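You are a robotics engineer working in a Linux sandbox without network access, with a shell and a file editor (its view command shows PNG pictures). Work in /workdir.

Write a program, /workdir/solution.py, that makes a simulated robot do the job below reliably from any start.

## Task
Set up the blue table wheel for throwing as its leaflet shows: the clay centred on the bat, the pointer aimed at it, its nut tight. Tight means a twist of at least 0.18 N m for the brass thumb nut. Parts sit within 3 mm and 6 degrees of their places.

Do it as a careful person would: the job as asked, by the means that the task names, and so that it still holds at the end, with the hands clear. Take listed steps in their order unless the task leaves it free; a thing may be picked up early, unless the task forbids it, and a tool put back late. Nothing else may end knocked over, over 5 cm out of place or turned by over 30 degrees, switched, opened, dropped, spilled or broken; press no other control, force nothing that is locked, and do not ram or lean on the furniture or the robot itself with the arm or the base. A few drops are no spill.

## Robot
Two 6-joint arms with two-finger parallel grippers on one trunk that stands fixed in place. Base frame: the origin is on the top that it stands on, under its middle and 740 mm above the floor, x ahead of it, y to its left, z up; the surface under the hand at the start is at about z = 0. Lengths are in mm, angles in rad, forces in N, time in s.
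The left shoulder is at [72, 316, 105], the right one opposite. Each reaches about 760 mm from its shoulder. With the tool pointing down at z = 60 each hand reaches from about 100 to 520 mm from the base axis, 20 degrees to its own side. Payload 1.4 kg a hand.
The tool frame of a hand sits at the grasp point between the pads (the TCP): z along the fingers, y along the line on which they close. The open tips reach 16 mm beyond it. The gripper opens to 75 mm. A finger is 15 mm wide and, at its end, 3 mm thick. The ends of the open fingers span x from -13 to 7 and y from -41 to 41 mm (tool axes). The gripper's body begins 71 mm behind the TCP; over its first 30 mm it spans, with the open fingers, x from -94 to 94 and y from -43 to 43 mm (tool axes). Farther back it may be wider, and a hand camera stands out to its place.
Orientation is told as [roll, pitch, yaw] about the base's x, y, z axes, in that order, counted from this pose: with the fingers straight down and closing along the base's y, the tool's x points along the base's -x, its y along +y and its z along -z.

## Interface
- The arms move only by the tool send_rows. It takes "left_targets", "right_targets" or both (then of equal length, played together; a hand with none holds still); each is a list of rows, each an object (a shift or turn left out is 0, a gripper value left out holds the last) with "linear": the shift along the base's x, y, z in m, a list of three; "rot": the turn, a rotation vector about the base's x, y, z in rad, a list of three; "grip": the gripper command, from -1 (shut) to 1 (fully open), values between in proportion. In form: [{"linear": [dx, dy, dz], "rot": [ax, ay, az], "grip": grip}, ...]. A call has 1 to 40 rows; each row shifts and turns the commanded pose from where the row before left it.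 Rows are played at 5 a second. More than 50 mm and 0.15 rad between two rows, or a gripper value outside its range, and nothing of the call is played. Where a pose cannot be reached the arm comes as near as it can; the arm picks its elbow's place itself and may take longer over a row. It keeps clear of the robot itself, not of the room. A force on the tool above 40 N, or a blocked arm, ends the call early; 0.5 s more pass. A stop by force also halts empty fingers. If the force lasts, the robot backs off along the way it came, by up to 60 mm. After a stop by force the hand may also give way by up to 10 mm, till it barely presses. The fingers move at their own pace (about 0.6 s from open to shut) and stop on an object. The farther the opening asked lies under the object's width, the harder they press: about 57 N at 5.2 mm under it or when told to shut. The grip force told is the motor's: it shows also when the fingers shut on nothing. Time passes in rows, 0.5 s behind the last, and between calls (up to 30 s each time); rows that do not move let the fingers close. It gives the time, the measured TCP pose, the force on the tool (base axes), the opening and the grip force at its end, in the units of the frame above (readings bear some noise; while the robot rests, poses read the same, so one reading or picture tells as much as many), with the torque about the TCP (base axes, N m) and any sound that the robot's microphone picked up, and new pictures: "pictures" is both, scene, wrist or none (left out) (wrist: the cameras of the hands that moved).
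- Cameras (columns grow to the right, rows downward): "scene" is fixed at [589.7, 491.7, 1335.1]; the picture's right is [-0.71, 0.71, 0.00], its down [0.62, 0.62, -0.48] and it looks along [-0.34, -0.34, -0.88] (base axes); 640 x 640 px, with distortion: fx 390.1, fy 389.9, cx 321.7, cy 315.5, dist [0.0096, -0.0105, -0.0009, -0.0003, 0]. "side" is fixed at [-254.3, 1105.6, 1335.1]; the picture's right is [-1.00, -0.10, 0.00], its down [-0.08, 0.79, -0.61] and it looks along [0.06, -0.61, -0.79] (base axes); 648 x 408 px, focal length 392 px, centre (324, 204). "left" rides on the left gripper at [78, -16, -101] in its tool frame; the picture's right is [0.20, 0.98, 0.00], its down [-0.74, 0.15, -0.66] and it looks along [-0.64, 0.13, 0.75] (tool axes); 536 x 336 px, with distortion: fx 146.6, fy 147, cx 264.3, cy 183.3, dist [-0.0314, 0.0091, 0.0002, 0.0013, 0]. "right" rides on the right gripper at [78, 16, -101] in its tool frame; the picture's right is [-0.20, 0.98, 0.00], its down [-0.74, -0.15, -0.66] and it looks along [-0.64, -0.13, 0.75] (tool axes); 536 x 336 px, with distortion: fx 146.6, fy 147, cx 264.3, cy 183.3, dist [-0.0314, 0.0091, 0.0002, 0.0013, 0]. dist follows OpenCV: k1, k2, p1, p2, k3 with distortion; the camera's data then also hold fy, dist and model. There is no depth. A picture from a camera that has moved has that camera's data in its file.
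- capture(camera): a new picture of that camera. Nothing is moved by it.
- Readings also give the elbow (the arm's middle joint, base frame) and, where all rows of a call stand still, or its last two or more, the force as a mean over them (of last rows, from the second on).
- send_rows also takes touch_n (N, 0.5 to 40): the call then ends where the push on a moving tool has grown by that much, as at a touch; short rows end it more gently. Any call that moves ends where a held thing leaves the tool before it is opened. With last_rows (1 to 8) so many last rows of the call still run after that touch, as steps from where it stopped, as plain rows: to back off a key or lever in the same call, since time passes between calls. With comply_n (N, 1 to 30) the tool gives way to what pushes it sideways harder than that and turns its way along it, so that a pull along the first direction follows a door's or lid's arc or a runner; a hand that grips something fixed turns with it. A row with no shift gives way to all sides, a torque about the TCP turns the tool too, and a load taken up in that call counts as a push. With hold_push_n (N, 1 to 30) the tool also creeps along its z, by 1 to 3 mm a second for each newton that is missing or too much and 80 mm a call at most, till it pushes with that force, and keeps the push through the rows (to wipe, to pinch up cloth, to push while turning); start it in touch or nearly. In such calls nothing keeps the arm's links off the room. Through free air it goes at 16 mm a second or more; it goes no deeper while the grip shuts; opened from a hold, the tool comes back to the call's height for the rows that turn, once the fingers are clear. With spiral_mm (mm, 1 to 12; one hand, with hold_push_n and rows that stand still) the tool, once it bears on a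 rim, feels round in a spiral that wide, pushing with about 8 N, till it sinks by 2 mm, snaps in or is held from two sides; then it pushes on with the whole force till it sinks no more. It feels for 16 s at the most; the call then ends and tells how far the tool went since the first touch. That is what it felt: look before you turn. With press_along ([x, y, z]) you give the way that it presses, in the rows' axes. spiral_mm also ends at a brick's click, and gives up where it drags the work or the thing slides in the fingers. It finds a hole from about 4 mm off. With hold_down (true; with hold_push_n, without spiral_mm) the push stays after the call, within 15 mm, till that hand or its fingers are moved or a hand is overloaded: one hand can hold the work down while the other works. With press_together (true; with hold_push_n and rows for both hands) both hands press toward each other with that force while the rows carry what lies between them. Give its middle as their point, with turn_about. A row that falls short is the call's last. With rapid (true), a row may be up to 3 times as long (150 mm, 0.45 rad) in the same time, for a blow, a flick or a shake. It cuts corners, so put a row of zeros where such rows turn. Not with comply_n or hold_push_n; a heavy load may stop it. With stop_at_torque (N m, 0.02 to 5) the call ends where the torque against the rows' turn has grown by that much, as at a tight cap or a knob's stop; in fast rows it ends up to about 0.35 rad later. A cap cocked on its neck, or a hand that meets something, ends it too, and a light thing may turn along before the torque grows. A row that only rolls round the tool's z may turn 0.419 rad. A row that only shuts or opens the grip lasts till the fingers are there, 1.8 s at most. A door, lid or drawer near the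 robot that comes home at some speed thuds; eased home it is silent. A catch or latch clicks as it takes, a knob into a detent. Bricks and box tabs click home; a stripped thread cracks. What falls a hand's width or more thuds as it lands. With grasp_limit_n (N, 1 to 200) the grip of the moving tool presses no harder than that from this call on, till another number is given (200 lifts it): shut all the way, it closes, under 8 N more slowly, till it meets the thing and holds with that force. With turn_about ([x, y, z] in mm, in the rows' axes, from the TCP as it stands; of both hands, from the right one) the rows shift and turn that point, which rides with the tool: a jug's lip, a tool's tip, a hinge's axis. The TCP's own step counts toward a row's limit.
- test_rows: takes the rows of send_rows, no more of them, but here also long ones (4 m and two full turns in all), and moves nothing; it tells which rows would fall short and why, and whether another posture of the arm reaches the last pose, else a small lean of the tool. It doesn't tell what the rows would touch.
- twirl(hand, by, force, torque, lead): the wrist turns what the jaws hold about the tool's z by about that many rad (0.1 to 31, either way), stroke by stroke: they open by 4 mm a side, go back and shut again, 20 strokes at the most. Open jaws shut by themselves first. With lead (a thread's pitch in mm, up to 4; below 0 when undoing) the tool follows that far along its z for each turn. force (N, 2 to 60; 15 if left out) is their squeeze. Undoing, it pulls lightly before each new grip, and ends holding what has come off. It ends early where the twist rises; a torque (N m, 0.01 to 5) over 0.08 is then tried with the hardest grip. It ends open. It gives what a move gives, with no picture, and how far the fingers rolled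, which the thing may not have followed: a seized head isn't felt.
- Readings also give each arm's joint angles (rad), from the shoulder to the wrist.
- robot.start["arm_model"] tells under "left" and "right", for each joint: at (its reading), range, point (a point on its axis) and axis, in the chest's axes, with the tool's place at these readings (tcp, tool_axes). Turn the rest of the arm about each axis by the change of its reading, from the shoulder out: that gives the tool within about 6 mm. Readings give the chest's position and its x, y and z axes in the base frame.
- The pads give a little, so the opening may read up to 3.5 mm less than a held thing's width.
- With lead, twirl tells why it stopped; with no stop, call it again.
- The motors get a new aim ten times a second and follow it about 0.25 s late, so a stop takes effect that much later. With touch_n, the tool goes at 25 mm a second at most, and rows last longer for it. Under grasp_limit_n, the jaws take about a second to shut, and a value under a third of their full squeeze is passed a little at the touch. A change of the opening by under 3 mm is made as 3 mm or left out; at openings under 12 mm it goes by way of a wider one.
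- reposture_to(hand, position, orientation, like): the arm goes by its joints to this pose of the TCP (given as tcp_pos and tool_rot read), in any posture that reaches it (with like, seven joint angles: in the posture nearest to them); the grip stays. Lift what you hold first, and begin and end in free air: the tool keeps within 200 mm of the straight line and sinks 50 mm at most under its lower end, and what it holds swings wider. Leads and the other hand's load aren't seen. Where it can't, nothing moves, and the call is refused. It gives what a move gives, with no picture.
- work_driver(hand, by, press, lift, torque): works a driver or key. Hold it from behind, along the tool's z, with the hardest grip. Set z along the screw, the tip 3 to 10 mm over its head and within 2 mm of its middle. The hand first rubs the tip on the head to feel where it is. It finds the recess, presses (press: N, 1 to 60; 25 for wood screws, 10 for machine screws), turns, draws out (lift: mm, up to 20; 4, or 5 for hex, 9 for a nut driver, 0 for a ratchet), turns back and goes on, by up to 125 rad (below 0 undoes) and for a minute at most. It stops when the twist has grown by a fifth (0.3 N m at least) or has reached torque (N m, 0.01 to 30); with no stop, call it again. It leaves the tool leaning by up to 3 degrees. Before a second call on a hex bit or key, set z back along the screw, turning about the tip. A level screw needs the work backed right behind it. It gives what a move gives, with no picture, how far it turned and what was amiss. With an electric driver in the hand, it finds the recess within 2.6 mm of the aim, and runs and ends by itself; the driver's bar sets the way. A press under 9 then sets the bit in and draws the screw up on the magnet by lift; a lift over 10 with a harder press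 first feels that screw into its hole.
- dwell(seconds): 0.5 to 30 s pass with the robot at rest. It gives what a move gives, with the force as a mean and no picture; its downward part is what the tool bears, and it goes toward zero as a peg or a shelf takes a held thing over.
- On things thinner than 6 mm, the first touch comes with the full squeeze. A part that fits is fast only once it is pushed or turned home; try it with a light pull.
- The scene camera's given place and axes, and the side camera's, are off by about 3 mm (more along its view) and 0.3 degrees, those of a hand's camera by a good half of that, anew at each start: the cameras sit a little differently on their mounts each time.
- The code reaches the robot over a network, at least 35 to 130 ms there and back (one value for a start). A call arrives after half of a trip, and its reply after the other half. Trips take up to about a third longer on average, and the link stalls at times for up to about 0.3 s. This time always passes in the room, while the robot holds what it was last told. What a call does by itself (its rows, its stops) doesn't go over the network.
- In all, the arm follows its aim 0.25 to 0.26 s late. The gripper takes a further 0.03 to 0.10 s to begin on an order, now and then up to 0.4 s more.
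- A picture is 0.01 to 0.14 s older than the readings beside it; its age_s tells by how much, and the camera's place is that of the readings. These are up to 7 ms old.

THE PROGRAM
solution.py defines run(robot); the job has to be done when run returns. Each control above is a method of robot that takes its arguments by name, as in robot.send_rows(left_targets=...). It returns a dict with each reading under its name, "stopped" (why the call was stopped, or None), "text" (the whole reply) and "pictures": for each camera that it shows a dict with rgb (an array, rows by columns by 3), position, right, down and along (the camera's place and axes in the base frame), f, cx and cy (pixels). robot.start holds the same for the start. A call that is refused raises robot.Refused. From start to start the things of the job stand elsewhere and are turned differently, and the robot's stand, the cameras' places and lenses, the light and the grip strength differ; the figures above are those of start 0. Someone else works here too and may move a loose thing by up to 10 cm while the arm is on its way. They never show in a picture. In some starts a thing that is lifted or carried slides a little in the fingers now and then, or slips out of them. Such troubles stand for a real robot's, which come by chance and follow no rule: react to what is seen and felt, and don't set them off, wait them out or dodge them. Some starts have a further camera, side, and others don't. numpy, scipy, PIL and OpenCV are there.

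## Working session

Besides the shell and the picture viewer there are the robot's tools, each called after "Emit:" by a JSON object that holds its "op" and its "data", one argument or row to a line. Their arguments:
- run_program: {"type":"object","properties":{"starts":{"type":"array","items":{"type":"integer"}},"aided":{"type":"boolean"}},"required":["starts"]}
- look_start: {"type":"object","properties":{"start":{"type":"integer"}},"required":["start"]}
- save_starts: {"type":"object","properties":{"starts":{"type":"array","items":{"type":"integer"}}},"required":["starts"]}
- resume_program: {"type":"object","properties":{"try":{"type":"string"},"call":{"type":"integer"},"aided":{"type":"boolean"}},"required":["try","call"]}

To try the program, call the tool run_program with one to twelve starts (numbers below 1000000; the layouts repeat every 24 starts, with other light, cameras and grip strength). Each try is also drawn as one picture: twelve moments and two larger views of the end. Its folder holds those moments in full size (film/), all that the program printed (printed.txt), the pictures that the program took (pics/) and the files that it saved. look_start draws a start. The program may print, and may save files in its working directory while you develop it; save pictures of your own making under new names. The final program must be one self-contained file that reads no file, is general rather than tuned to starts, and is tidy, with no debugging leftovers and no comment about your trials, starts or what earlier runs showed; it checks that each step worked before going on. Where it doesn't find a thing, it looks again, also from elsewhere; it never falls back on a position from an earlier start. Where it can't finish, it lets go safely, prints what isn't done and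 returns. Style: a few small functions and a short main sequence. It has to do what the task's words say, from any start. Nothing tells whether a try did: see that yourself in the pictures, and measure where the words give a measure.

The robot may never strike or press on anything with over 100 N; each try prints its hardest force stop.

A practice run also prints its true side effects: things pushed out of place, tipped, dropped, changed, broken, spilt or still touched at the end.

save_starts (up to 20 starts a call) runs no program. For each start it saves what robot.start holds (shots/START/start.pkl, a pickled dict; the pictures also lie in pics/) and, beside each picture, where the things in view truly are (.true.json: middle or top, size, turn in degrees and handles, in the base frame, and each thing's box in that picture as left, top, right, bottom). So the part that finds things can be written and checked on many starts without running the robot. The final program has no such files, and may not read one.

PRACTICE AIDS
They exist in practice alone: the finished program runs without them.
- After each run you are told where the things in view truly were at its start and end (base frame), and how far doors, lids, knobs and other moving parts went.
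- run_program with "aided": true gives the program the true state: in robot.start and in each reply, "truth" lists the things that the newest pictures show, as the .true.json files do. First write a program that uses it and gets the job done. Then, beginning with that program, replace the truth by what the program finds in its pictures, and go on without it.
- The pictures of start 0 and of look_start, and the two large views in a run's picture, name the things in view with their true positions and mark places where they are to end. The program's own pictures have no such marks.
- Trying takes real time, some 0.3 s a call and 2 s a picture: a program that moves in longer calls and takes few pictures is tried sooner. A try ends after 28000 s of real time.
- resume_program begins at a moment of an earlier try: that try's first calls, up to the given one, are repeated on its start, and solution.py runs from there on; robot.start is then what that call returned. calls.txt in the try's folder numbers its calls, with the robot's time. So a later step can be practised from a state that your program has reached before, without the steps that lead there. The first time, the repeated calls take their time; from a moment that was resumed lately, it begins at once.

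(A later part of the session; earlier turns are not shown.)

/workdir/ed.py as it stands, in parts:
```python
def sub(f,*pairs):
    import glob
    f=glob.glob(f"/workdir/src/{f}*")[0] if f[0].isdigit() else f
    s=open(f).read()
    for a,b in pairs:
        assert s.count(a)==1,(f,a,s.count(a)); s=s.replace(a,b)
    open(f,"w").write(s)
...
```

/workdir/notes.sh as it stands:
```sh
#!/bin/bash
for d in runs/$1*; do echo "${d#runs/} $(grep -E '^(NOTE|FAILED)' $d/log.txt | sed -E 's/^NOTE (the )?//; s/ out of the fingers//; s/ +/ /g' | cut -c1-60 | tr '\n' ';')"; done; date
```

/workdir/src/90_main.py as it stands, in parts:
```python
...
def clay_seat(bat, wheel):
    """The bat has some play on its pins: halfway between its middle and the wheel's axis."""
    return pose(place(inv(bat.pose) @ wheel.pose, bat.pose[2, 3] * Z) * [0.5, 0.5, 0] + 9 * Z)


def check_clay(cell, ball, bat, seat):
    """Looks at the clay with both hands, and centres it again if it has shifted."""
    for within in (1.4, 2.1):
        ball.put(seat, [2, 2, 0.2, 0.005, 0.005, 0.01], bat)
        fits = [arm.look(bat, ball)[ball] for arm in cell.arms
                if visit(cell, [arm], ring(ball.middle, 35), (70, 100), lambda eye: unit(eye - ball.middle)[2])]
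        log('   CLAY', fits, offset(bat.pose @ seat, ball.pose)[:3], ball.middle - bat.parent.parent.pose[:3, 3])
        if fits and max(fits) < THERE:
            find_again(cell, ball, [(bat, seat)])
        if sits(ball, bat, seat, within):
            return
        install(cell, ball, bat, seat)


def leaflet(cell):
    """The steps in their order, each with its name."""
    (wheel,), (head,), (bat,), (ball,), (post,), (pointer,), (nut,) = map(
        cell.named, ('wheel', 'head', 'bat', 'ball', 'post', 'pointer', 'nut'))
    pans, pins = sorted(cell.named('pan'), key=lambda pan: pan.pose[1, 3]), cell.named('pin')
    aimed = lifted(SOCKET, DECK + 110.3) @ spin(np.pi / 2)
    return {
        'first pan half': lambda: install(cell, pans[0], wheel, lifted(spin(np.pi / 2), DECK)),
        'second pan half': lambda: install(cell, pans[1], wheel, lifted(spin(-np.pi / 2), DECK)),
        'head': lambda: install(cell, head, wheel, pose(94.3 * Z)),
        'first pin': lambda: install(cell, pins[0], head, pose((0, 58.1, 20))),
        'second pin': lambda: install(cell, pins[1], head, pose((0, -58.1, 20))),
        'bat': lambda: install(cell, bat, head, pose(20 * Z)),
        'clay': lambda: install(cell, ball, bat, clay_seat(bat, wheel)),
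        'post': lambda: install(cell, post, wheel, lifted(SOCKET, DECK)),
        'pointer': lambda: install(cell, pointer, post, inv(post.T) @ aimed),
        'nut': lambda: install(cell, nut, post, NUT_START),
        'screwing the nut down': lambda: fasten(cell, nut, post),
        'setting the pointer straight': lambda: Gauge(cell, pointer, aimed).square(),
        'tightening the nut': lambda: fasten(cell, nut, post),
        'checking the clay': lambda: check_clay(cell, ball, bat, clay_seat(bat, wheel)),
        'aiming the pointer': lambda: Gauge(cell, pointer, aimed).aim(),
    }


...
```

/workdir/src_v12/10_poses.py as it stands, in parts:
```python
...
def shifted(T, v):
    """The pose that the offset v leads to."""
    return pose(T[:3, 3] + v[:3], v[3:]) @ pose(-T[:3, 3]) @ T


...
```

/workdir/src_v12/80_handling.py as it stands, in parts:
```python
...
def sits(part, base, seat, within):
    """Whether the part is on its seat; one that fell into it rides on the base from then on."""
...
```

Emit:
{"op": "run_program", "data": {
  "starts": [286,290,291,292,293,294,295,297,300,303]
}}

```text
start 286: the program ran to its end; ended at 1489 s after 786 calls; force stops 0; side effects: none; picture: runs/065_start286/film.png
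truly, at the start (base frame, mm): splash pan half middle [369.0, 340.0, 20.0], turned 3.0 degrees; splash pan half middle [382.0, 503.0, 20.0], turned 0.0 degrees; aluminium head middle [219.0, -108.0, 10.0], turned -78.0 degrees; small red bat middle [492.0, -116.0, 33.0], turned -92.0 degrees; stiff clay ball middle [239.0, -264.0, 22.0], turned -95.0 degrees; bat pin middle [348.0, -247.0, 29.0], turned -100.0 degrees; bat pin middle [392.0, -255.0, 29.0], turned -100.0 degrees; gauge post middle [442.0, -264.0, 72.0], turned -100.0 degrees; gauge pointer middle [535.0, 356.0, 8.0], turned -99.0 degrees; brass thumb nut middle [563.0, -265.0, 7.0], turned -93.0 degrees; pin rack middle [397.0, -256.0, 15.0], turned -100.0 degrees; blue bar die middle [416.0, -370.0, 5.0], turned -90.0 degrees; red strap die middle [338.0, -370.0, 5.0], turned -90.0 degrees; white piston middle [495.0, -370.0, 19.0], turned -90.0 degrees; table wheel middle [380.0, 130.0, 56.0], turned -90.0 degrees; banded barrel middle [360.0, -460.0, 37.0], turned -90.0 degrees
truly, at the end (base frame, mm): splash pan half middle [319.0, 129.0, 86.0], turned 90.0 degrees; splash pan half middle [441.0, 131.0, 86.0], turned -90.0 degrees; aluminium head middle [380.0, 130.0, 104.0], turned -90.0 degrees; small red bat middle [380.0, 131.0, 119.0], turned -90.0 degrees; stiff clay ball middle [381.0, 131.0, 145.0], turned -123.0 degrees; bat pin middle [380.0, 73.0, 113.0], turned -75.0 degrees; gauge post middle [482.0, 28.0, 134.0], turned -45.0 degrees; gauge pointer middle [450.0, 60.0, 183.0], turned -45.0 degrees; brass thumb nut middle [481.0, 28.0, 198.0], turned -17.0 degrees; banded barrel middle [360.0, -460.0, 37.0], turned -90.0 degrees; red strap die middle [338.0, -370.0, 5.0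], turned -90.0 degrees; die ring middle [265.0, -460.0, 7.0], turned -90.0 degrees; yellow coil die middle [260.0, -370.0, 5.0], turned -90.0 degrees; blue bar die middle [416.0, -370.0, 5.0], turned -90.0 degrees; clay slug middle [475.0, -455.0, 24.0], turned -90.0 degrees; white piston middle [495.0, -370.0, 19.0], turned -90.0 degrees

start 290: the program ran to its end; ended at 1259 s after 718 calls; force stops 0; side effects: none; picture: runs/065_start290/film.png
truly, at the start (base frame, mm): splash pan half middle [326.0, 354.0, 20.0], turned -1.0 degrees; splash pan half middle [376.0, 508.0, 20.0], turned 0.0 degrees; aluminium head middle [251.0, -102.0, 10.0], turned -82.0 degrees; small red bat middle [496.0, -98.0, 33.0], turned -89.0 degrees; stiff clay ball middle [274.0, -276.0, 22.0], turned -61.0 degrees; bat pin middle [363.0, -255.0, 29.0], turned -83.0 degrees; bat pin middle [408.0, -249.0, 29.0], turned -83.0 degrees; gauge post middle [458.0, -243.0, 72.0], turned -83.0 degrees; gauge pointer middle [493.0, 351.0, 8.0], turned -90.0 degrees; brass thumb nut middle [552.0, -217.0, 7.0], turned -70.0 degrees; pin rack middle [413.0, -249.0, 15.0], turned -83.0 degrees; blue bar die middle [416.0, -370.0, 5.0], turned -90.0 degrees; red strap die middle [338.0, -370.0, 5.0], turned -90.0 degrees; white piston middle [495.0, -370.0, 19.0], turned -90.0 degrees; banded barrel middle [360.0, -460.0, 37.0], turned -90.0 degrees; table wheel middle [380.0, 130.0, 56.0], turned -90.0 degrees
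truly, at the end (base frame, mm): splash pan half middle [319.0, 129.0, 86.0], turned 90.0 degrees; splash pan half middle [441.0, 129.0, 86.0], turned -90.0 degrees; aluminium head middle [380.0, 130.0, 104.0], turned -89.0 degrees; small red bat middle [380.0, 130.0, 119.0], turned -89.0 degrees; stiff clay ball middle [380.0, 130.0, 145.0], turned -57.0 degrees; bat pin middle [381.0, 73.0, 113.0], turned -75.0 degrees; gauge post middle [481.0, 28.0, 134.0], turned -45.0 degrees; gauge pointer middle [449.0, 59.0, 183.0], turned -45.0 degrees; brass thumb nut middle [481.0, 29.0, 198.0], turned -125.0 degrees; banded barrel middle [360.0, -460.0, 37.0], turned -90.0 degrees; red strap die middle [338.0, -370.0, 5.0], turned -90.0 degrees; die ring middle [265.0, -460.0, 7.0], turned -90.0 degrees; yellow coil die middle [260.0, -370.0, 5.0], turned -90.0 degrees; blue bar die middle [416.0, -370.0, 5.0], turned -90.0 degrees; clay slug middle [475.0, -455.0, 24.0], turned -90.0 degrees; white piston middle [495.0, -370.0, 19.0], turned -90.0 degrees

start 291: the program ran to its end; ended at 1331 s after 739 calls; force stops 0; side effects: none; picture: runs/065_start291/film.png
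truly, at the start (base frame, mm): splash pan half middle [333.0, 362.0, 20.0], turned 0.0 degrees; splash pan half middle [380.0, 499.0, 20.0], turned 0.0 degrees; aluminium head middle [285.0, -93.0, 10.0], turned -84.0 degrees; small red bat middle [498.0, -102.0, 33.0], turned -90.0 degrees; stiff clay ball middle [193.0, -249.0, 22.0], turned -77.0 degrees; bat pin middle [351.0, -238.0, 29.0], turned -82.0 degrees; bat pin middle [396.0, -232.0, 29.0], turned -82.0 degrees; gauge post middle [445.0, -225.0, 72.0], turned -82.0 degrees; gauge pointer middle [545.0, 324.0, 8.0], turned -90.0 degrees; brass thumb nut middle [587.0, -234.0, 7.0], turned -84.0 degrees; pin rack middle [401.0, -231.0, 15.0], turned -82.0 degrees; blue bar die middle [416.0, -370.0, 5.0], turned -90.0 degrees; red strap die middle [338.0, -370.0, 5.0], turned -90.0 degrees; white piston middle [495.0, -370.0, 19.0], turned -90.0 degrees; table wheel middle [380.0, 130.0, 56.0], turned -90.0 degrees; banded barrel middle [360.0, -460.0, 37.0], turned -90.0 degrees
truly, at the end (base frame, mm): splash pan half middle [319.0, 129.0, 86.0], turned 90.0 degrees; splash pan half middle [442.0, 131.0, 86.0], turned -90.0 degrees; aluminium head middle [380.0, 130.0, 104.0], turned -90.0 degrees; small red bat middle [379.0, 130.0, 119.0], turned -90.0 degrees; stiff clay ball middle [379.0, 132.0, 145.0], turned -133.0 degrees; bat pin middle [380.0, 72.0, 113.0], turned -61.0 degrees; gauge post middle [482.0, 28.0, 134.0], turned -43.0 degrees; gauge pointer middle [450.0, 59.0, 183.0], turned -45.0 degrees; brass thumb nut middle [482.0, 28.0, 198.0], turned -47.0 degrees; banded barrel middle [360.0, -460.0, 37.0], turned -90.0 degrees; red strap die middle [338.0, -370.0, 5.0], turned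 -90.0 degrees; die ring middle [265.0, -460.0, 7.0], turned -90.0 degrees; yellow coil die middle [260.0, -370.0, 5.0], turned -90.0 degrees; blue bar die middle [416.0, -370.0, 5.0], turned -90.0 degrees; clay slug middle [475.0, -455.0, 24.0], turned -90.0 degrees; white piston middle [495.0, -370.0, 19.0], turned -90.0 degrees

start 292: the program ran to its end; ended at 1544 s after 753 calls; force stops 0; side effects: none; picture: runs/065_start292/film.png
truly, at the start (base frame, mm): splash pan half middle [327.0, 449.0, 20.0], turned 1.0 degrees; splash pan half middle [378.0, 606.0, 20.0], turned 0.0 degrees; aluminium head middle [236.0, -6.0, 10.0], turned -87.0 degrees; small red bat middle [489.0, -3.0, 33.0], turned -90.0 degrees; stiff clay ball middle [165.0, -147.0, 22.0], turned -82.0 degrees; bat pin middle [339.0, -138.0, 29.0], turned -100.0 degrees; bat pin middle [384.0, -146.0, 29.0], turned -100.0 degrees; gauge post middle [433.0, -154.0, 72.0], turned -100.0 degrees; gauge pointer middle [544.0, 421.0, 8.0], turned -76.0 degrees; brass thumb nut middle [645.0, -67.0, 7.0], turned -91.0 degrees; table wheel middle [380.0, 230.0, 56.0], turned -90.0 degrees; banded barrel middle [360.0, -360.0, 37.0], turned -90.0 degrees; blue bar die middle [416.0, -270.0, 5.0], turned -90.0 degrees; red strap die middle [338.0, -270.0, 5.0], turned -90.0 degrees; clay slug middle [475.0, -355.0, 24.0], turned -90.0 degrees; white piston middle [495.0, -270.0, 19.0], turned -90.0 degrees
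truly, at the end (base frame, mm): splash pan half middle [319.0, 229.0, 86.0], turned 91.0 degrees; splash pan half middle [442.0, 229.0, 86.0], turned -90.0 degrees; aluminium head middle [380.0, 230.0, 104.0], turned -90.0 degrees; small red bat middle [380.0, 230.0, 119.0], turned -90.0 degrees; stiff clay ball middle [380.0, 230.0, 145.0], turned -16.0 degrees; bat pin middle [380.0, 172.0, 113.0], turned -91.0 degrees; gauge post middle [481.0, 129.0, 134.0], turned -44.0 degrees; gauge pointer middle [449.0, 160.0, 183.0], turned -45.0 degrees; brass thumb nut middle [481.0, 129.0, 198.0], turned -174.0 degrees; banded barrel middle [360.0, -360.0, 37.0], turned -90.0 degrees; die ring middle [265.0, -360.0, 7.0], turned -90.0 degrees; clay slug middle [475.0, -355.0, 24.0], turned -90.0 degrees; red strap die middle [338.0, -270.0, 5.0], turned -90.0 degrees; table wheel middle [380.0, 230.0, 56.0], turned -90.0 degrees; yellow coil die middle [260.0, -270.0, 5.0], turned -90.0 degrees; blue bar die middle [416.0, -270.0, 5.0], turned -90.0 degrees

start 293: the program ran to its end; ended at 1333 s after 743 calls; force stops 0; side effects: none; picture: runs/065_start293/film.png
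truly, at the start (base frame, mm): splash pan half middle [391.0, 334.0, 20.0], turned -1.0 degrees; splash pan half middle [384.0, 488.0, 20.0], turned 3.0 degrees; aluminium head middle [282.0, -92.0, 10.0], turned -94.0 degrees; small red bat middle [495.0, -101.0, 33.0], turned -86.0 degrees; stiff clay ball middle [145.0, -181.0, 22.0], turned -106.0 degrees; bat pin middle [338.0, -233.0, 29.0], turned -95.0 degrees; bat pin middle [383.0, -237.0, 29.0], turned -95.0 degrees; gauge post middle [433.0, -241.0, 72.0], turned -95.0 degrees; gauge pointer middle [568.0, 395.0, 8.0], turned -90.0 degrees; brass thumb nut middle [646.0, -128.0, 7.0], turned -81.0 degrees; pin rack middle [388.0, -237.0, 15.0], turned -95.0 degrees; blue bar die middle [416.0, -370.0, 5.0], turned -90.0 degrees; red strap die middle [338.0, -370.0, 5.0], turned -90.0 degrees; white piston middle [495.0, -370.0, 19.0], turned -90.0 degrees; banded barrel middle [360.0, -460.0, 37.0], turned -90.0 degrees; table wheel middle [380.0, 130.0, 56.0], turned -90.0 degrees
truly, at the end (base frame, mm): splash pan half middle [319.0, 129.0, 86.0], turned 90.0 degrees; splash pan half middle [441.0, 129.0, 86.0], turned -90.0 degrees; aluminium head middle [380.0, 130.0, 104.0], turned -89.0 degrees; small red bat middle [381.0, 131.0, 119.0], turned -89.0 degrees; stiff clay ball middle [380.0, 130.0, 145.0], turned -110.0 degrees; bat pin middle [381.0, 72.0, 113.0], turned -74.0 degrees; gauge post middle [481.0, 29.0, 134.0], turned -45.0 degrees; gauge pointer middle [450.0, 60.0, 183.0], turned -45.0 degrees; brass thumb nut middle [481.0, 29.0, 198.0], turned -135.0 degrees; banded barrel middle [360.0, -460.0, 37.0], turned -90.0 degrees; red strap die middle [338.0, -370.0, 5.0],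 turned -90.0 degrees; die ring middle [265.0, -460.0, 7.0], turned -90.0 degrees; yellow coil die middle [260.0, -370.0, 5.0], turned -90.0 degrees; blue bar die middle [416.0, -370.0, 5.0], turned -90.0 degrees; clay slug middle [475.0, -455.0, 24.0], turned -90.0 degrees; white piston middle [495.0, -370.0, 19.0], turned -90.0 degrees

start 294: the program ran to its end; ended at 1313 s after 747 calls; force stops 0; side effects: none; picture: runs/065_start294/film.png
truly, at the start (base frame, mm): splash pan half middle [363.0, 348.0, 20.0], turned 1.0 degrees; splash pan half middle [365.0, 500.0, 20.0], turned 3.0 degrees; aluminium head middle [280.0, -113.0, 10.0], turned -91.0 degrees; small red bat middle [490.0, -113.0, 33.0], turned -85.0 degrees; stiff clay ball middle [235.0, -239.0, 22.0], turned -78.0 degrees; bat pin middle [352.0, -249.0, 29.0], turned -107.0 degrees; bat pin middle [395.0, -261.0, 29.0], turned -107.0 degrees; gauge post middle [443.0, -276.0, 72.0], turned -107.0 degrees; gauge pointer middle [557.0, 417.0, 8.0], turned -122.0 degrees; brass thumb nut middle [629.0, -205.0, 7.0], turned -101.0 degrees; pin rack middle [400.0, -263.0, 15.0], turned -107.0 degrees; blue bar die middle [416.0, -370.0, 5.0], turned -90.0 degrees; red strap die middle [338.0, -370.0, 5.0], turned -90.0 degrees; white piston middle [495.0, -370.0, 19.0], turned -90.0 degrees; table wheel middle [380.0, 130.0, 56.0], turned -90.0 degrees; banded barrel middle [360.0, -460.0, 37.0], turned -90.0 degrees
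truly, at the end (base frame, mm): splash pan half middle [319.0, 130.0, 86.0], turned 90.0 degrees; splash pan half middle [441.0, 131.0, 86.0], turned -90.0 degrees; aluminium head middle [380.0, 130.0, 104.0], turned -91.0 degrees; small red bat middle [379.0, 130.0, 119.0], turned -91.0 degrees; stiff clay ball middle [380.0, 130.0, 145.0], turned -77.0 degrees; bat pin middle [379.0, 73.0, 113.0], turned -64.0 degrees; gauge post middle [481.0, 29.0, 134.0], turned -47.0 degrees; gauge pointer middle [449.0, 60.0, 183.0], turned -45.0 degrees; brass thumb nut middle [481.0, 30.0, 198.0], turned -69.0 degrees; banded barrel middle [360.0, -460.0, 37.0], turned -90.0 degrees; red strap die middle [338.0, -370.0, 5.0], turned -90.0 degrees; die ring middle [265.0, -460.0, 7.0], turned -90.0 degrees; yellow coil die middle [260.0, -370.0, 5.0], turned -90.0 degrees; blue bar die middle [416.0, -370.0, 5.0], turned -90.0 degrees; clay slug middle [475.0, -455.0, 24.0], turned -90.0 degrees; pin rack middle [400.0, -263.0, 15.0], turned -107.0 degrees

start 295: the program ran to its end; ended at 1546 s after 782 calls; force stops 0; side effects: none; picture: runs/065_start295/film.png
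truly, at the start (base frame, mm): splash pan half middle [389.0, 347.0, 20.0], turned -4.0 degrees; splash pan half middle [341.0, 501.0, 20.0], turned 2.0 degrees; aluminium head middle [246.0, -104.0, 10.0], turned -97.0 degrees; small red bat middle [492.0, -110.0, 33.0], turned -94.0 degrees; stiff clay ball middle [253.0, -280.0, 22.0], turned -117.0 degrees; bat pin middle [357.0, -248.0, 29.0], turned -118.0 degrees; bat pin middle [397.0, -269.0, 29.0], turned -118.0 degrees; gauge post middle [441.0, -293.0, 72.0], turned -118.0 degrees; gauge pointer middle [547.0, 415.0, 8.0], turned -94.0 degrees; brass thumb nut middle [557.0, -244.0, 7.0], turned -121.0 degrees; pin rack middle [402.0, -272.0, 15.0], turned -118.0 degrees; blue bar die middle [416.0, -370.0, 5.0], turned -90.0 degrees; red strap die middle [338.0, -370.0, 5.0], turned -90.0 degrees; white piston middle [495.0, -370.0, 19.0], turned -90.0 degrees; banded barrel middle [360.0, -460.0, 37.0], turned -90.0 degrees; table wheel middle [380.0, 130.0, 56.0], turned -90.0 degrees
truly, at the end (base frame, mm): splash pan half middle [319.0, 129.0, 86.0], turned 90.0 degrees; splash pan half middle [440.0, 131.0, 86.0], turned -90.0 degrees; aluminium head middle [380.0, 130.0, 104.0], turned -90.0 degrees; small red bat middle [380.0, 130.0, 119.0], turned -91.0 degrees; stiff clay ball middle [381.0, 130.0, 145.0], turned -118.0 degrees; bat pin middle [379.0, 72.0, 113.0], turned -75.0 degrees; gauge post middle [481.0, 29.0, 134.0], turned -44.0 degrees; gauge pointer middle [450.0, 60.0, 183.0], turned -45.0 degrees; brass thumb nut middle [481.0, 29.0, 198.0], turned -86.0 degrees; banded barrel middle [360.0, -460.0, 37.0], turned -90.0 degrees; red strap die middle [338.0, -370.0, 5.0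], turned -90.0 degrees; die ring middle [265.0, -460.0, 7.0], turned -90.0 degrees; yellow coil die middle [260.0, -370.0, 5.0], turned -90.0 degrees; blue bar die middle [416.0, -370.0, 5.0], turned -90.0 degrees; clay slug middle [475.0, -455.0, 24.0], turned -90.0 degrees; pin rack middle [401.0, -273.0, 15.0], turned -118.0 degrees

start 297: the program ran to its end; ended at 1422 s after 829 calls; force stops 0; side effects: none; picture: runs/065_start297/film.png
truly, at the start (base frame, mm): splash pan half middle [334.0, 455.0, 20.0], turned 0.0 degrees; splash pan half middle [380.0, 599.0, 20.0], turned 0.0 degrees; aluminium head middle [290.0, -19.0, 10.0], turned -89.0 degrees; small red bat middle [488.0, 1.0, 33.0], turned -95.0 degrees; stiff clay ball middle [186.0, -160.0, 22.0], turned -78.0 degrees; bat pin middle [351.0, -148.0, 29.0], turned -97.0 degrees; bat pin middle [396.0, -154.0, 29.0], turned -97.0 degrees; gauge post middle [445.0, -160.0, 72.0], turned -97.0 degrees; gauge pointer middle [522.0, 447.0, 8.0], turned -85.0 degrees; brass thumb nut middle [630.0, -73.0, 7.0], turned -93.0 degrees; banded barrel middle [360.0, -360.0, 37.0], turned -90.0 degrees; blue bar die middle [416.0, -270.0, 5.0], turned -90.0 degrees; red strap die middle [338.0, -270.0, 5.0], turned -90.0 degrees; clay slug middle [475.0, -355.0, 24.0], turned -90.0 degrees; white piston middle [495.0, -270.0, 19.0], turned -90.0 degrees; pin rack middle [400.0, -154.0, 15.0], turned -97.0 degrees
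truly, at the end (base frame, mm): splash pan half middle [319.0, 229.0, 86.0], turned 90.0 degrees; splash pan half middle [441.0, 230.0, 86.0], turned -89.0 degrees; aluminium head middle [380.0, 230.0, 104.0], turned -90.0 degrees; small red bat middle [381.0, 231.0, 119.0], turned -90.0 degrees; stiff clay ball middle [380.0, 230.0, 145.0], turned -2.0 degrees; bat pin middle [380.0, 172.0, 113.0], turned -90.0 degrees; gauge post middle [482.0, 129.0, 134.0], turned -45.0 degrees; gauge pointer middle [450.0, 160.0, 183.0], turned -45.0 degrees; brass thumb nut middle [481.0, 129.0, 198.0], turned -161.0 degrees; banded barrel middle [360.0, -360.0, 37.0], turned -90.0 degrees; die ring middle [265.0, -360.0, 7.0], turned -90.0 degrees; clay slug middle [475.0, -355.0, 24.0], turned -90.0 degrees; red strap die middle [338.0, -270.0, 5.0], turned -90.0 degrees; table wheel middle [380.0, 230.0, 56.0], turned -90.0 degrees; yellow coil die middle [260.0, -270.0, 5.0], turned -90.0 degrees; blue bar die middle [416.0, -270.0, 5.0], turned -90.0 degrees

start 300: the program ran to its end; ended at 1578 s after 874 calls; force stops 0; side effects: none; picture: runs/065_start300/film.png
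truly, at the start (base frame, mm): splash pan half middle [388.0, 450.0, 20.0], turned 0.0 degrees; splash pan half middle [380.0, 599.0, 20.0], turned 0.0 degrees; aluminium head middle [274.0, -15.0, 10.0], turned -87.0 degrees; small red bat middle [492.0, 1.0, 33.0], turned -86.0 degrees; stiff clay ball middle [219.0, -159.0, 22.0], turned -86.0 degrees; bat pin middle [340.0, -153.0, 29.0], turned -106.0 degrees; bat pin middle [383.0, -165.0, 29.0], turned -106.0 degrees; gauge post middle [431.0, -179.0, 72.0], turned -106.0 degrees; gauge pointer middle [550.0, 421.0, 8.0], turned -84.0 degrees; brass thumb nut middle [660.0, -112.0, 7.0], turned -90.0 degrees; table wheel middle [380.0, 230.0, 56.0], turned -90.0 degrees; banded barrel middle [360.0, -360.0, 37.0], turned -90.0 degrees; blue bar die middle [416.0, -270.0, 5.0], turned -90.0 degrees; red strap die middle [338.0, -270.0, 5.0], turned -90.0 degrees; clay slug middle [475.0, -355.0, 24.0], turned -90.0 degrees; white piston middle [495.0, -270.0, 19.0], turned -90.0 degrees
truly, at the end (base frame, mm): splash pan half middle [319.0, 229.0, 86.0], turned 90.0 degrees; splash pan half middle [442.0, 230.0, 86.0], turned -90.0 degrees; aluminium head middle [380.0, 230.0, 104.0], turned -90.0 degrees; small red bat middle [381.0, 229.0, 119.0], turned -90.0 degrees; stiff clay ball middle [382.0, 229.0, 145.0], turned -4.0 degrees; bat pin middle [380.0, 172.0, 113.0], turned -45.0 degrees; gauge post middle [482.0, 128.0, 134.0], turned -44.0 degrees; gauge pointer middle [451.0, 160.0, 183.0], turned -46.0 degrees; brass thumb nut middle [482.0, 128.0, 198.0], turned 158.0 degrees; banded barrel middle [360.0, -360.0, 37.0], turned -90.0 degrees; die ring middle [265.0, -360.0, 7.0], turned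 -90.0 degrees; clay slug middle [475.0, -355.0, 24.0], turned -90.0 degrees; red strap die middle [338.0, -270.0, 5.0], turned -90.0 degrees; table wheel middle [380.0, 230.0, 56.0], turned -90.0 degrees; yellow coil die middle [260.0, -270.0, 5.0], turned -90.0 degrees; blue bar die middle [416.0, -270.0, 5.0], turned -90.0 degrees

start 303: the program ran to its end; ended at 1403 s after 734 calls; force stops 0; side effects: none; picture: runs/065_start303/film.png
truly, at the start (base frame, mm): splash pan half middle [311.0, 638.0, 20.0], turned 2.0 degrees; splash pan half middle [338.0, 794.0, 20.0], turned -3.0 degrees; aluminium head middle [298.0, 190.0, 10.0], turned -92.0 degrees; small red bat middle [482.0, 199.0, 33.0], turned -99.0 degrees; stiff clay ball middle [269.0, 36.0, 22.0], turned -124.0 degrees; bat pin middle [361.0, 66.0, 29.0], turned -95.0 degrees; bat pin middle [406.0, 62.0, 29.0], turned -95.0 degrees; gauge post middle [456.0, 58.0, 72.0], turned -95.0 degrees; gauge pointer middle [546.0, 676.0, 8.0], turned -94.0 degrees; brass thumb nut middle [425.0, -6.0, 7.0], turned -86.0 degrees; table wheel middle [380.0, 430.0, 56.0], turned -90.0 degrees; banded barrel middle [360.0, -160.0, 37.0], turned -90.0 degrees; bat rest middle [482.0, 199.0, 14.0], turned -99.0 degrees; clay slug middle [475.0, -155.0, 24.0], turned -90.0 degrees; green yoke middle [430.0, -475.0, 6.0], turned 0.0 degrees; die ring middle [265.0, -160.0, 7.0], turned -90.0 degrees
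truly, at the end (base frame, mm): splash pan half middle [318.0, 430.0, 86.0], turned 90.0 degrees; splash pan half middle [441.0, 429.0, 86.0], turned -90.0 degrees; aluminium head middle [380.0, 430.0, 104.0], turned 90.0 degrees; small red bat middle [381.0, 431.0, 119.0], turned -90.0 degrees; stiff clay ball middle [380.0, 431.0, 145.0], turned -116.0 degrees; bat pin middle [381.0, 373.0, 113.0], turned -89.0 degrees; gauge post middle [481.0, 328.0, 134.0], turned -44.0 degrees; gauge pointer middle [450.0, 359.0, 183.0], turned -45.0 degrees; brass thumb nut middle [481.0, 329.0, 198.0], turned -106.0 degrees; table wheel middle [380.0, 430.0, 56.0], turned -90.0 degrees; green yoke middle [430.0, -475.0, 6.0], turned 0.0 degrees; screw block middle [430.0, -555.0, 18.0], turned -90.0 degrees; catch board middle [300.0, -585.0, 15.0], turned -90.0 degrees; banded barrel middle [360.0, -160.0, 37.0], turned -90.0 degrees; bat rest middle [482.0, 199.0, 14.0], turned -99.0 degrees; die ring middle [265.0, -160.0, 7.0], turned -90.0 degrees
```

```bash
cd /workdir && ./notes.sh 065; for d in runs/065_*; do echo "== $d"; awk '/^STEP/{s=$0} (s=="STEP clay" || s=="STEP checking the clay") && /SEAT|FREE|CLAY|PLAN/{print s": "$0}' $d/log.txt | sed -E 's/np.float64\(([0-9.]{4})[0-9]*\)/\1/g; s/STEP //; s/ +/ /g' | cut -c1-120; done
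```

```text
065_start286 nut slipped;nut slipped;off its seat [ 0.5 1.26 -0.03 0.03 -0. -0. ] -0.0;
065_start290 off its seat [-0.8 1.47 -0.14 0.27 0.19 -0.17] -0.1;off its seat [-0.14 -0.19 -0.17 -0.01 0.03 -0. ] -0.2;
065_start291 off its seat [-1.23 -0.38 -0.3 0.03 -0.02 -0.02] -0.3;
065_start292 pan is not where it was;head slipped;off its seat [-2.85 -1.56 -1. 0.52 -1.11 -0.44] -1.0;off its seat [ 0.34 -0.23 -0.14 0.04 0.07 -0. ] -0.1;
065_start293 off its seat [-0.15 1. -0.05 -0.1 0.03 -0.02] -0.1;
065_start294 off its seat [-2.02 0.48 -0.03 -0.02 0.01 0.02] -0.0;
065_start295 head slipped;pointer slipped;nut slipped;off its seat [-0.32 0.76 -0.1 0.04 -0.02 -0.02] -0.1;
065_start297 off its seat [-0.49 0.95 0.12 -0.05 0.06 -0.01] 0.1;
065_start300 nut slipped;off its seat [-0.28 0.35 -0.03 -0.05 0.01 0.04] -0.0;off its seat [ 0.33 -1.34 -0.56 0.48 0.68 -0.08] -0.5;
065_start303 pan is not where it was;off its seat [-0.14 1.05 0.18 0.06 0. 0.04] 0.2;
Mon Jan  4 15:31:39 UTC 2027
== runs/065_start286
clay: PLAN ball right 0.79 False [ -1.4 -5.4 27.8 -88.3 115. 32.1]
clay: SEAT [ 0.43 0.28 -0.16 0.01 -0.09 0.17]
clay: FREE [ 0.32 0.23 0. -0.82 0.5 0.27]
checking the clay: CLAY [0.65, 0.72] [ 0.5 1.26 -0.03] [ 0.29 1.9 145.43]
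checking the clay: PLAN ball left 0.96 False [ -3.2 0. 28.5 0. 160. 0. ]
checking the clay: SEAT [ 0.62 0.15 -0.09 0.01 0.28 0.07]
checking the clay: FREE [ 0.93 0.22 -0.03 1.04 -0.23 0. ]
checking the clay: CLAY [0.71, 0.74] [ 1. -0.04 -0.04] [ 0.84 0.77 145.43]
== runs/065_start290
clay: PLAN ball right 0.79 False [ -2.8 -4.8 27.8 -71.6 124. 26.1]
clay: SEAT [-0.18 0.61 0.03 -0.01 -0.21 -0.14]
clay: FREE [-0.8 1.47 -0.14 0.27 0.19 -0.17]
clay: PLAN ball left 0.96 False [ -2.3 2.3 28.5 61.7 148.9 -10.9]
clay: SEAT [-0.1 -0.69 -0.04 -0.02 -0.39 0.17]
clay: FREE [ 0.2 -0.63 -0.49 0.5 0. 0.3 ]
checking the clay: CLAY [0.75, 0.80] [-0.14 -0.19 -0.17] [ 0. 0.06 145.31]
checking the clay: PLAN ball left 0.96 False [ -2.3 2.3 28.5 61.7 148.9 -10.9]
checking the clay: SEAT [ 0.18 -0.14 -0.15 0.02 -0.27 0.3 ]
checking the clay: FREE [ 0.12 0.03 -0.86 -0.03 -0.18 0.02]
checking the clay: CLAY [0.73, 0.77] [-0.06 -0.01 -0.05] [ 0.06 0.2 145.44]
== runs/065_start291
clay: PLAN ball right 0.51 True [ -1.2 1.2 27. 68.9 166.3 -0. ]
clay: SEAT [-0.32 -0.23 0.28 0.12 0.06 -0.08]
clay: FREE [ 0. -1.07 0.06 0.24 0.25 -0.12]
clay: PLAN ball left 0.96 False [ -3.2 0. 28.5 0. 160. 0. ]
clay: SEAT [-0.46 -0.27 0.17 0.19 -0.08 -0.21]
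clay: FREE [-0.92 -0.35 -1.15 0.23 0.25 0.08]
checking the clay: CLAY [0.90, 0.64] [-1.23 -0.38 -0.3 ] [ -1.81 -0.17 144.97]
checking the clay: PLAN ball left 0.96 False [ -3.2 0. 28.5 0. 160. 0. ]
checking the clay: SEAT [-0.96 0.97 -0.14 -0.01 0.13 0.23]
checking the clay: FREE [-0.65 1.08 -0.17 -0.2 -0.55 -0.17]
checking the clay: CLAY [0.70, 0.49] [-1.05 1.17 -0.08] [ -1.39 1.3 145.33]
== runs/065_start292
clay: PLAN ball left 0.88 False [ 2.2 3.8 28.4 139.3 80.4 -37.3]
clay: SEAT [-2.18 -1.01 0.26 0.28 0.14 0.02]
clay: FREE [-2.85 -1.56 -1. 0.52 -1.11 -0.44]
clay: PLAN ball left 0.96 False [ -3.2 0. 28.5 0. 160. 0. ]
clay: SEAT [ 0.2 -0.18 0.72 0.1 0.14 -0.11]
clay: FREE [ 0.46 0.07 -0.36 0.59 -0.11 -0.35]
checking the clay: CLAY [0.81, 0.68] [ 0.34 -0.23 -0.14] [ 0.09 -0.14 145.22]
checking the clay: PLAN ball left 0.96 False [ -3.2 0. 28.5 0. 160. 0. ]
checking the clay: SEAT [ 0.61 -0.36 1.11 0.16 0.58 -0.22]
checking the clay: FREE [ 0.52 -0.29 -0.33 0.59 -0.21 -0.35]
checking the clay: CLAY [0.76, 0.60] [ 0.47 -0.62 -0.06] [ 0.42 -0.48 145.35]
== runs/065_start293
clay: PLAN ball left 0.71 False [ 4.4 4.4 26.7 136.9 56.7 -63.9]
clay: SEAT [-0.23 1.33 0.75 0.22 -0.05 -0.33]
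clay: FREE [-0.67 -0.06 -0.28 -0.3 -0.02 0.21]
checking the clay: CLAY [0.79, 0.65] [-0.15 1. -0.05] [ 0.14 1.52 145.33]
checking the clay: PLAN ball left 0.96 False [ -3.2 0. 28.5 0. 160. 0. ]
checking the clay: SEAT [-0.44 0.04 -0.05 -0.16 -0.13 -0.03]
checking the clay: FREE [-0.2 -0.1 -0.17 -0.63 0.57 -0.62]
checking the clay: CLAY [0.79, 0.64] [-0.26 -0.38 -0.04] [ 0.32 0.16 145.37]
== runs/065_start294
clay: PLAN ball right 0.71 False [ -0. -6.3 26.7 -97.5 97.5 45.5]
clay: SEAT [-0.32 0.32 0.01 0.08 -0.17 -0.39]
clay: FREE [-1.24 0.32 -0.05 -0.14 -0.94 -0.21]
checking the clay: CLAY [0.79, 0.58] [-2.02 0.48 -0.03] [ -2.76 0.83 145.44]
checking the clay: PLAN ball left 0.96 False [ -3.2 0. 28.5 0. 160. 0. ]
checking the clay: SEAT [-0.19 -0.57 1.59 0.09 0.87 -0.31]
checking the clay: FREE [ 0.38 -0.45 -0.09 -0.19 0.17 -0.23]
checking the clay: CLAY [0.80, 0.66] [ 0.32 -0.58 -0.2 ] [ -0.38 -0.27 145.34]
== runs/065_start295
clay: PLAN ball right 0.79 False [ -2.8 -4.8 27.8 -71.6 124. 26.1]
clay: SEAT [-0.27 0.54 0.15 0.33 0.03 -0.28]
clay: FREE [-0.01 0.71 -0.3 -0.76 -0.3 -0.2 ]
checking the clay: CLAY [0.79, 0.71] [-0.32 0.76 -0.1 ] [ -0.73 0.79 145.23]
checking the clay: PLAN ball left 0.96 False [ -2.8 1.6 28.5 41.5 155.1 -7.3]
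checking the clay: SEAT [ 0.51 0.1 -0.16 0.32 0.46 -0.21]
checking the clay: FREE [ 0.32 0.33 0.08 0.45 0.29 -0. ]
checking the clay: CLAY [0.81, 0.65] [ 0.7 -0.52 -0.13] [ 0.58 -0.37 145.28]
== runs/065_start297
clay: PLAN ball left 0.88 False [ 3.1 3.1 28.4 151.2 62.6 -40.5]
clay: SEAT [-0.23 0.2 0.74 -0.72 -0.17 0.2 ]
clay: FREE [-0.26 1.24 -1.12 0.3 -0.57 0.11]
checking the clay: CLAY [0.76, 0.59] [-0.49 0.95 0.12] [ -0.46 1.36 145.59]
checking the clay: PLAN ball left 0.96 False [ -3.2 0. 28.5 0. 160. 0. ]
checking the clay: SEAT [-0.65 -0.57 -0.42 -0.04 0.6 -0.17]
checking the clay: FREE [-0.7 -0.63 -0.46 0.26 0.27 -0.03]
checking the clay: CLAY [0.75, 0.41] [-0.28 -0.71 -0.01] [ -0.15 -0.47 145.5 ]
== runs/065_start300
clay: PLAN ball left 0.96 False [ 2.3 2.3 28.5 157.2 65.1 -27.7]
clay: SEAT [ 0.02 0.98 -0.09 0.23 0.24 0.17]
clay: FREE [-0.64 0.46 -0.84 0.54 -0.48 -0.47]
checking the clay: CLAY [0.79, 0.44] [-0.28 0.35 -0.03] [ -0.26 -0.21 145.34]
checking the clay: PLAN ball left 0.96 False [ -3.2 0. 28.5 0. 160. 0. ]
checking the clay: SEAT [ 0.09 -0.61 0.79 0.03 0.45 -0.32]
checking the clay: FREE [ 0.33 -1.34 -0.56 0.48 0.68 -0.08]
checking the clay: PLAN ball left 0.96 False [ -3.2 0. 28.5 0. 160. 0. ]
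checking the clay: SEAT [ 1.25 -0.33 1.14 0.07 -0.28 0.07]
checking the clay: FREE [ 1.25 -0.36 0.01 0.35 0.32 -0.12]
checking the clay: CLAY [0.78, 0.65] [ 0.89 -0.65 0.06] [ 1.17 -1.32 145.5 ]
== runs/065_start303
clay: PLAN ball left 0.96 False [ -3.2 0. 28.5 0. 160. 0. ]
clay: SEAT [ 0.34 1.39 -0.59 0.34 -0.27 0.13]
clay: FREE [-0.02 1.15 0.09 0.91 -0.41 0.28]
checking the clay: CLAY [0.69, 0.93] [-0.14 1.05 0.18] [ 0.1 1.48 145.43]
checking the clay: PLAN ball left 0.96 False [ -3.2 0. 28.5 0. 160. 0. ]
checking the clay: SEAT [-0.69 -0.32 0.61 0.57 -0.23 -0. ]
checking the clay: FREE [-0.28 0.24 0.09 1.05 -0.4 -0.18]
checking the clay: CLAY [0.57, 0.96] [-0.62 -0.33 0.03] [ -0.38 0.24 145.28]
```

```bash
cd /workdir && python - <<'E'
from ed import *
sub('90',('def check_clay(cell, ball, bat, seat):','def check_clay(cell, ball, bat, seat, within):'),
 ('and centres it again if it has shifted.','and centres it again if it is off.'),
 ('for within in (1.4, 2.1):','for leeway in (0, 0.3):'),
 ('if sits(ball, bat, seat, within):','if sits(ball, bat, seat, within + leeway):'),
 ("""        'post': lambda""","""        'centring the clay': lambda: check_clay(cell, ball, bat, clay_seat(bat, wheel), 1.2),
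        'post': lambda"""),
 ("'checking the clay': lambda: check_clay(cell, ball, bat, clay_seat(bat, wheel)),","'checking the clay': lambda: check_clay(cell, ball, bat, clay_seat(bat, wheel), 1.9),"))
E
python build.py devhook.py; sed -n 1,50p src/90_main.py
```

```text
2134 lines
# --------------------------------------------------------------------- the job

def clay_seat(bat, wheel):
    """The bat has some play on its pins: halfway between its middle and the wheel's axis."""
    return pose(place(inv(bat.pose) @ wheel.pose, bat.pose[2, 3] * Z) * [0.5, 0.5, 0] + 9 * Z)


def check_clay(cell, ball, bat, seat, within):
    """Looks at the clay with both hands, and centres it again if it is off."""
    for leeway in (0, 0.3):
        ball.put(seat, [2, 2, 0.2, 0.005, 0.005, 0.01], bat)
        fits = [arm.look(bat, ball)[ball] for arm in cell.arms
                if visit(cell, [arm], ring(ball.middle, 35), (70, 100), lambda eye: unit(eye - ball.middle)[2])]
        log('   CLAY', fits, offset(bat.pose @ seat, ball.pose)[:3], ball.middle - bat.parent.parent.pose[:3, 3])
        if fits and max(fits) < THERE:
            find_again(cell, ball, [(bat, seat)])
        if sits(ball, bat, seat, within + leeway):
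            return
        install(cell, ball, bat, seat)


def leaflet(cell):
    """The steps in their order, each with its name."""
    (wheel,), (head,), (bat,), (ball,), (post,), (pointer,), (nut,) = map(
        cell.named, ('wheel', 'head', 'bat', 'ball', 'post', 'pointer', 'nut'))
    pans, pins = sorted(cell.named('pan'), key=lambda pan: pan.pose[1, 3]), cell.named('pin')
    aimed = lifted(SOCKET, DECK + 110.3) @ spin(np.pi / 2)
    return {
        'first pan half': lambda: install(cell, pans[0], wheel, lifted(spin(np.pi / 2), DECK)),
        'second pan half': lambda: install(cell, pans[1], wheel, lifted(spin(-np.pi / 2), DECK)),
        'head': lambda: install(cell, head, wheel, pose(94.3 * Z)),
        'first pin': lambda: install(cell, pins[0], head, pose((0, 58.1, 20))),
        'second pin': lambda: install(cell, pins[1], head, pose((0, -58.1, 20))),
        'bat': lambda: install(cell, bat, head, pose(20 * Z)),
        'clay': lambda: install(cell, ball, bat, clay_seat(bat, wheel)),
        'centring the clay': lambda: check_clay(cell, ball, bat, clay_seat(bat, wheel), 1.2),
        'post': lambda: install(cell, post, wheel, lifted(SOCKET, DECK)),
        'pointer': lambda: install(cell, pointer, post, inv(post.T) @ aimed),
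        'nut': lambda: install(cell, nut, post, NUT_START),
        'screwing the nut down': lambda: fasten(cell, nut, post),
        'setting the pointer straight': lambda: Gauge(cell, pointer, aimed).square(),
        'tightening the nut': lambda: fasten(cell, nut, post),
        'checking the clay': lambda: check_clay(cell, ball, bat, clay_seat(bat, wheel), 1.9),
        'aiming the pointer': lambda: Gauge(cell, pointer, aimed).aim(),
    }


def wake(cell):
    """Lifts the hands straight up from between the things that they start over."""
    for arm in cell.arms:
```

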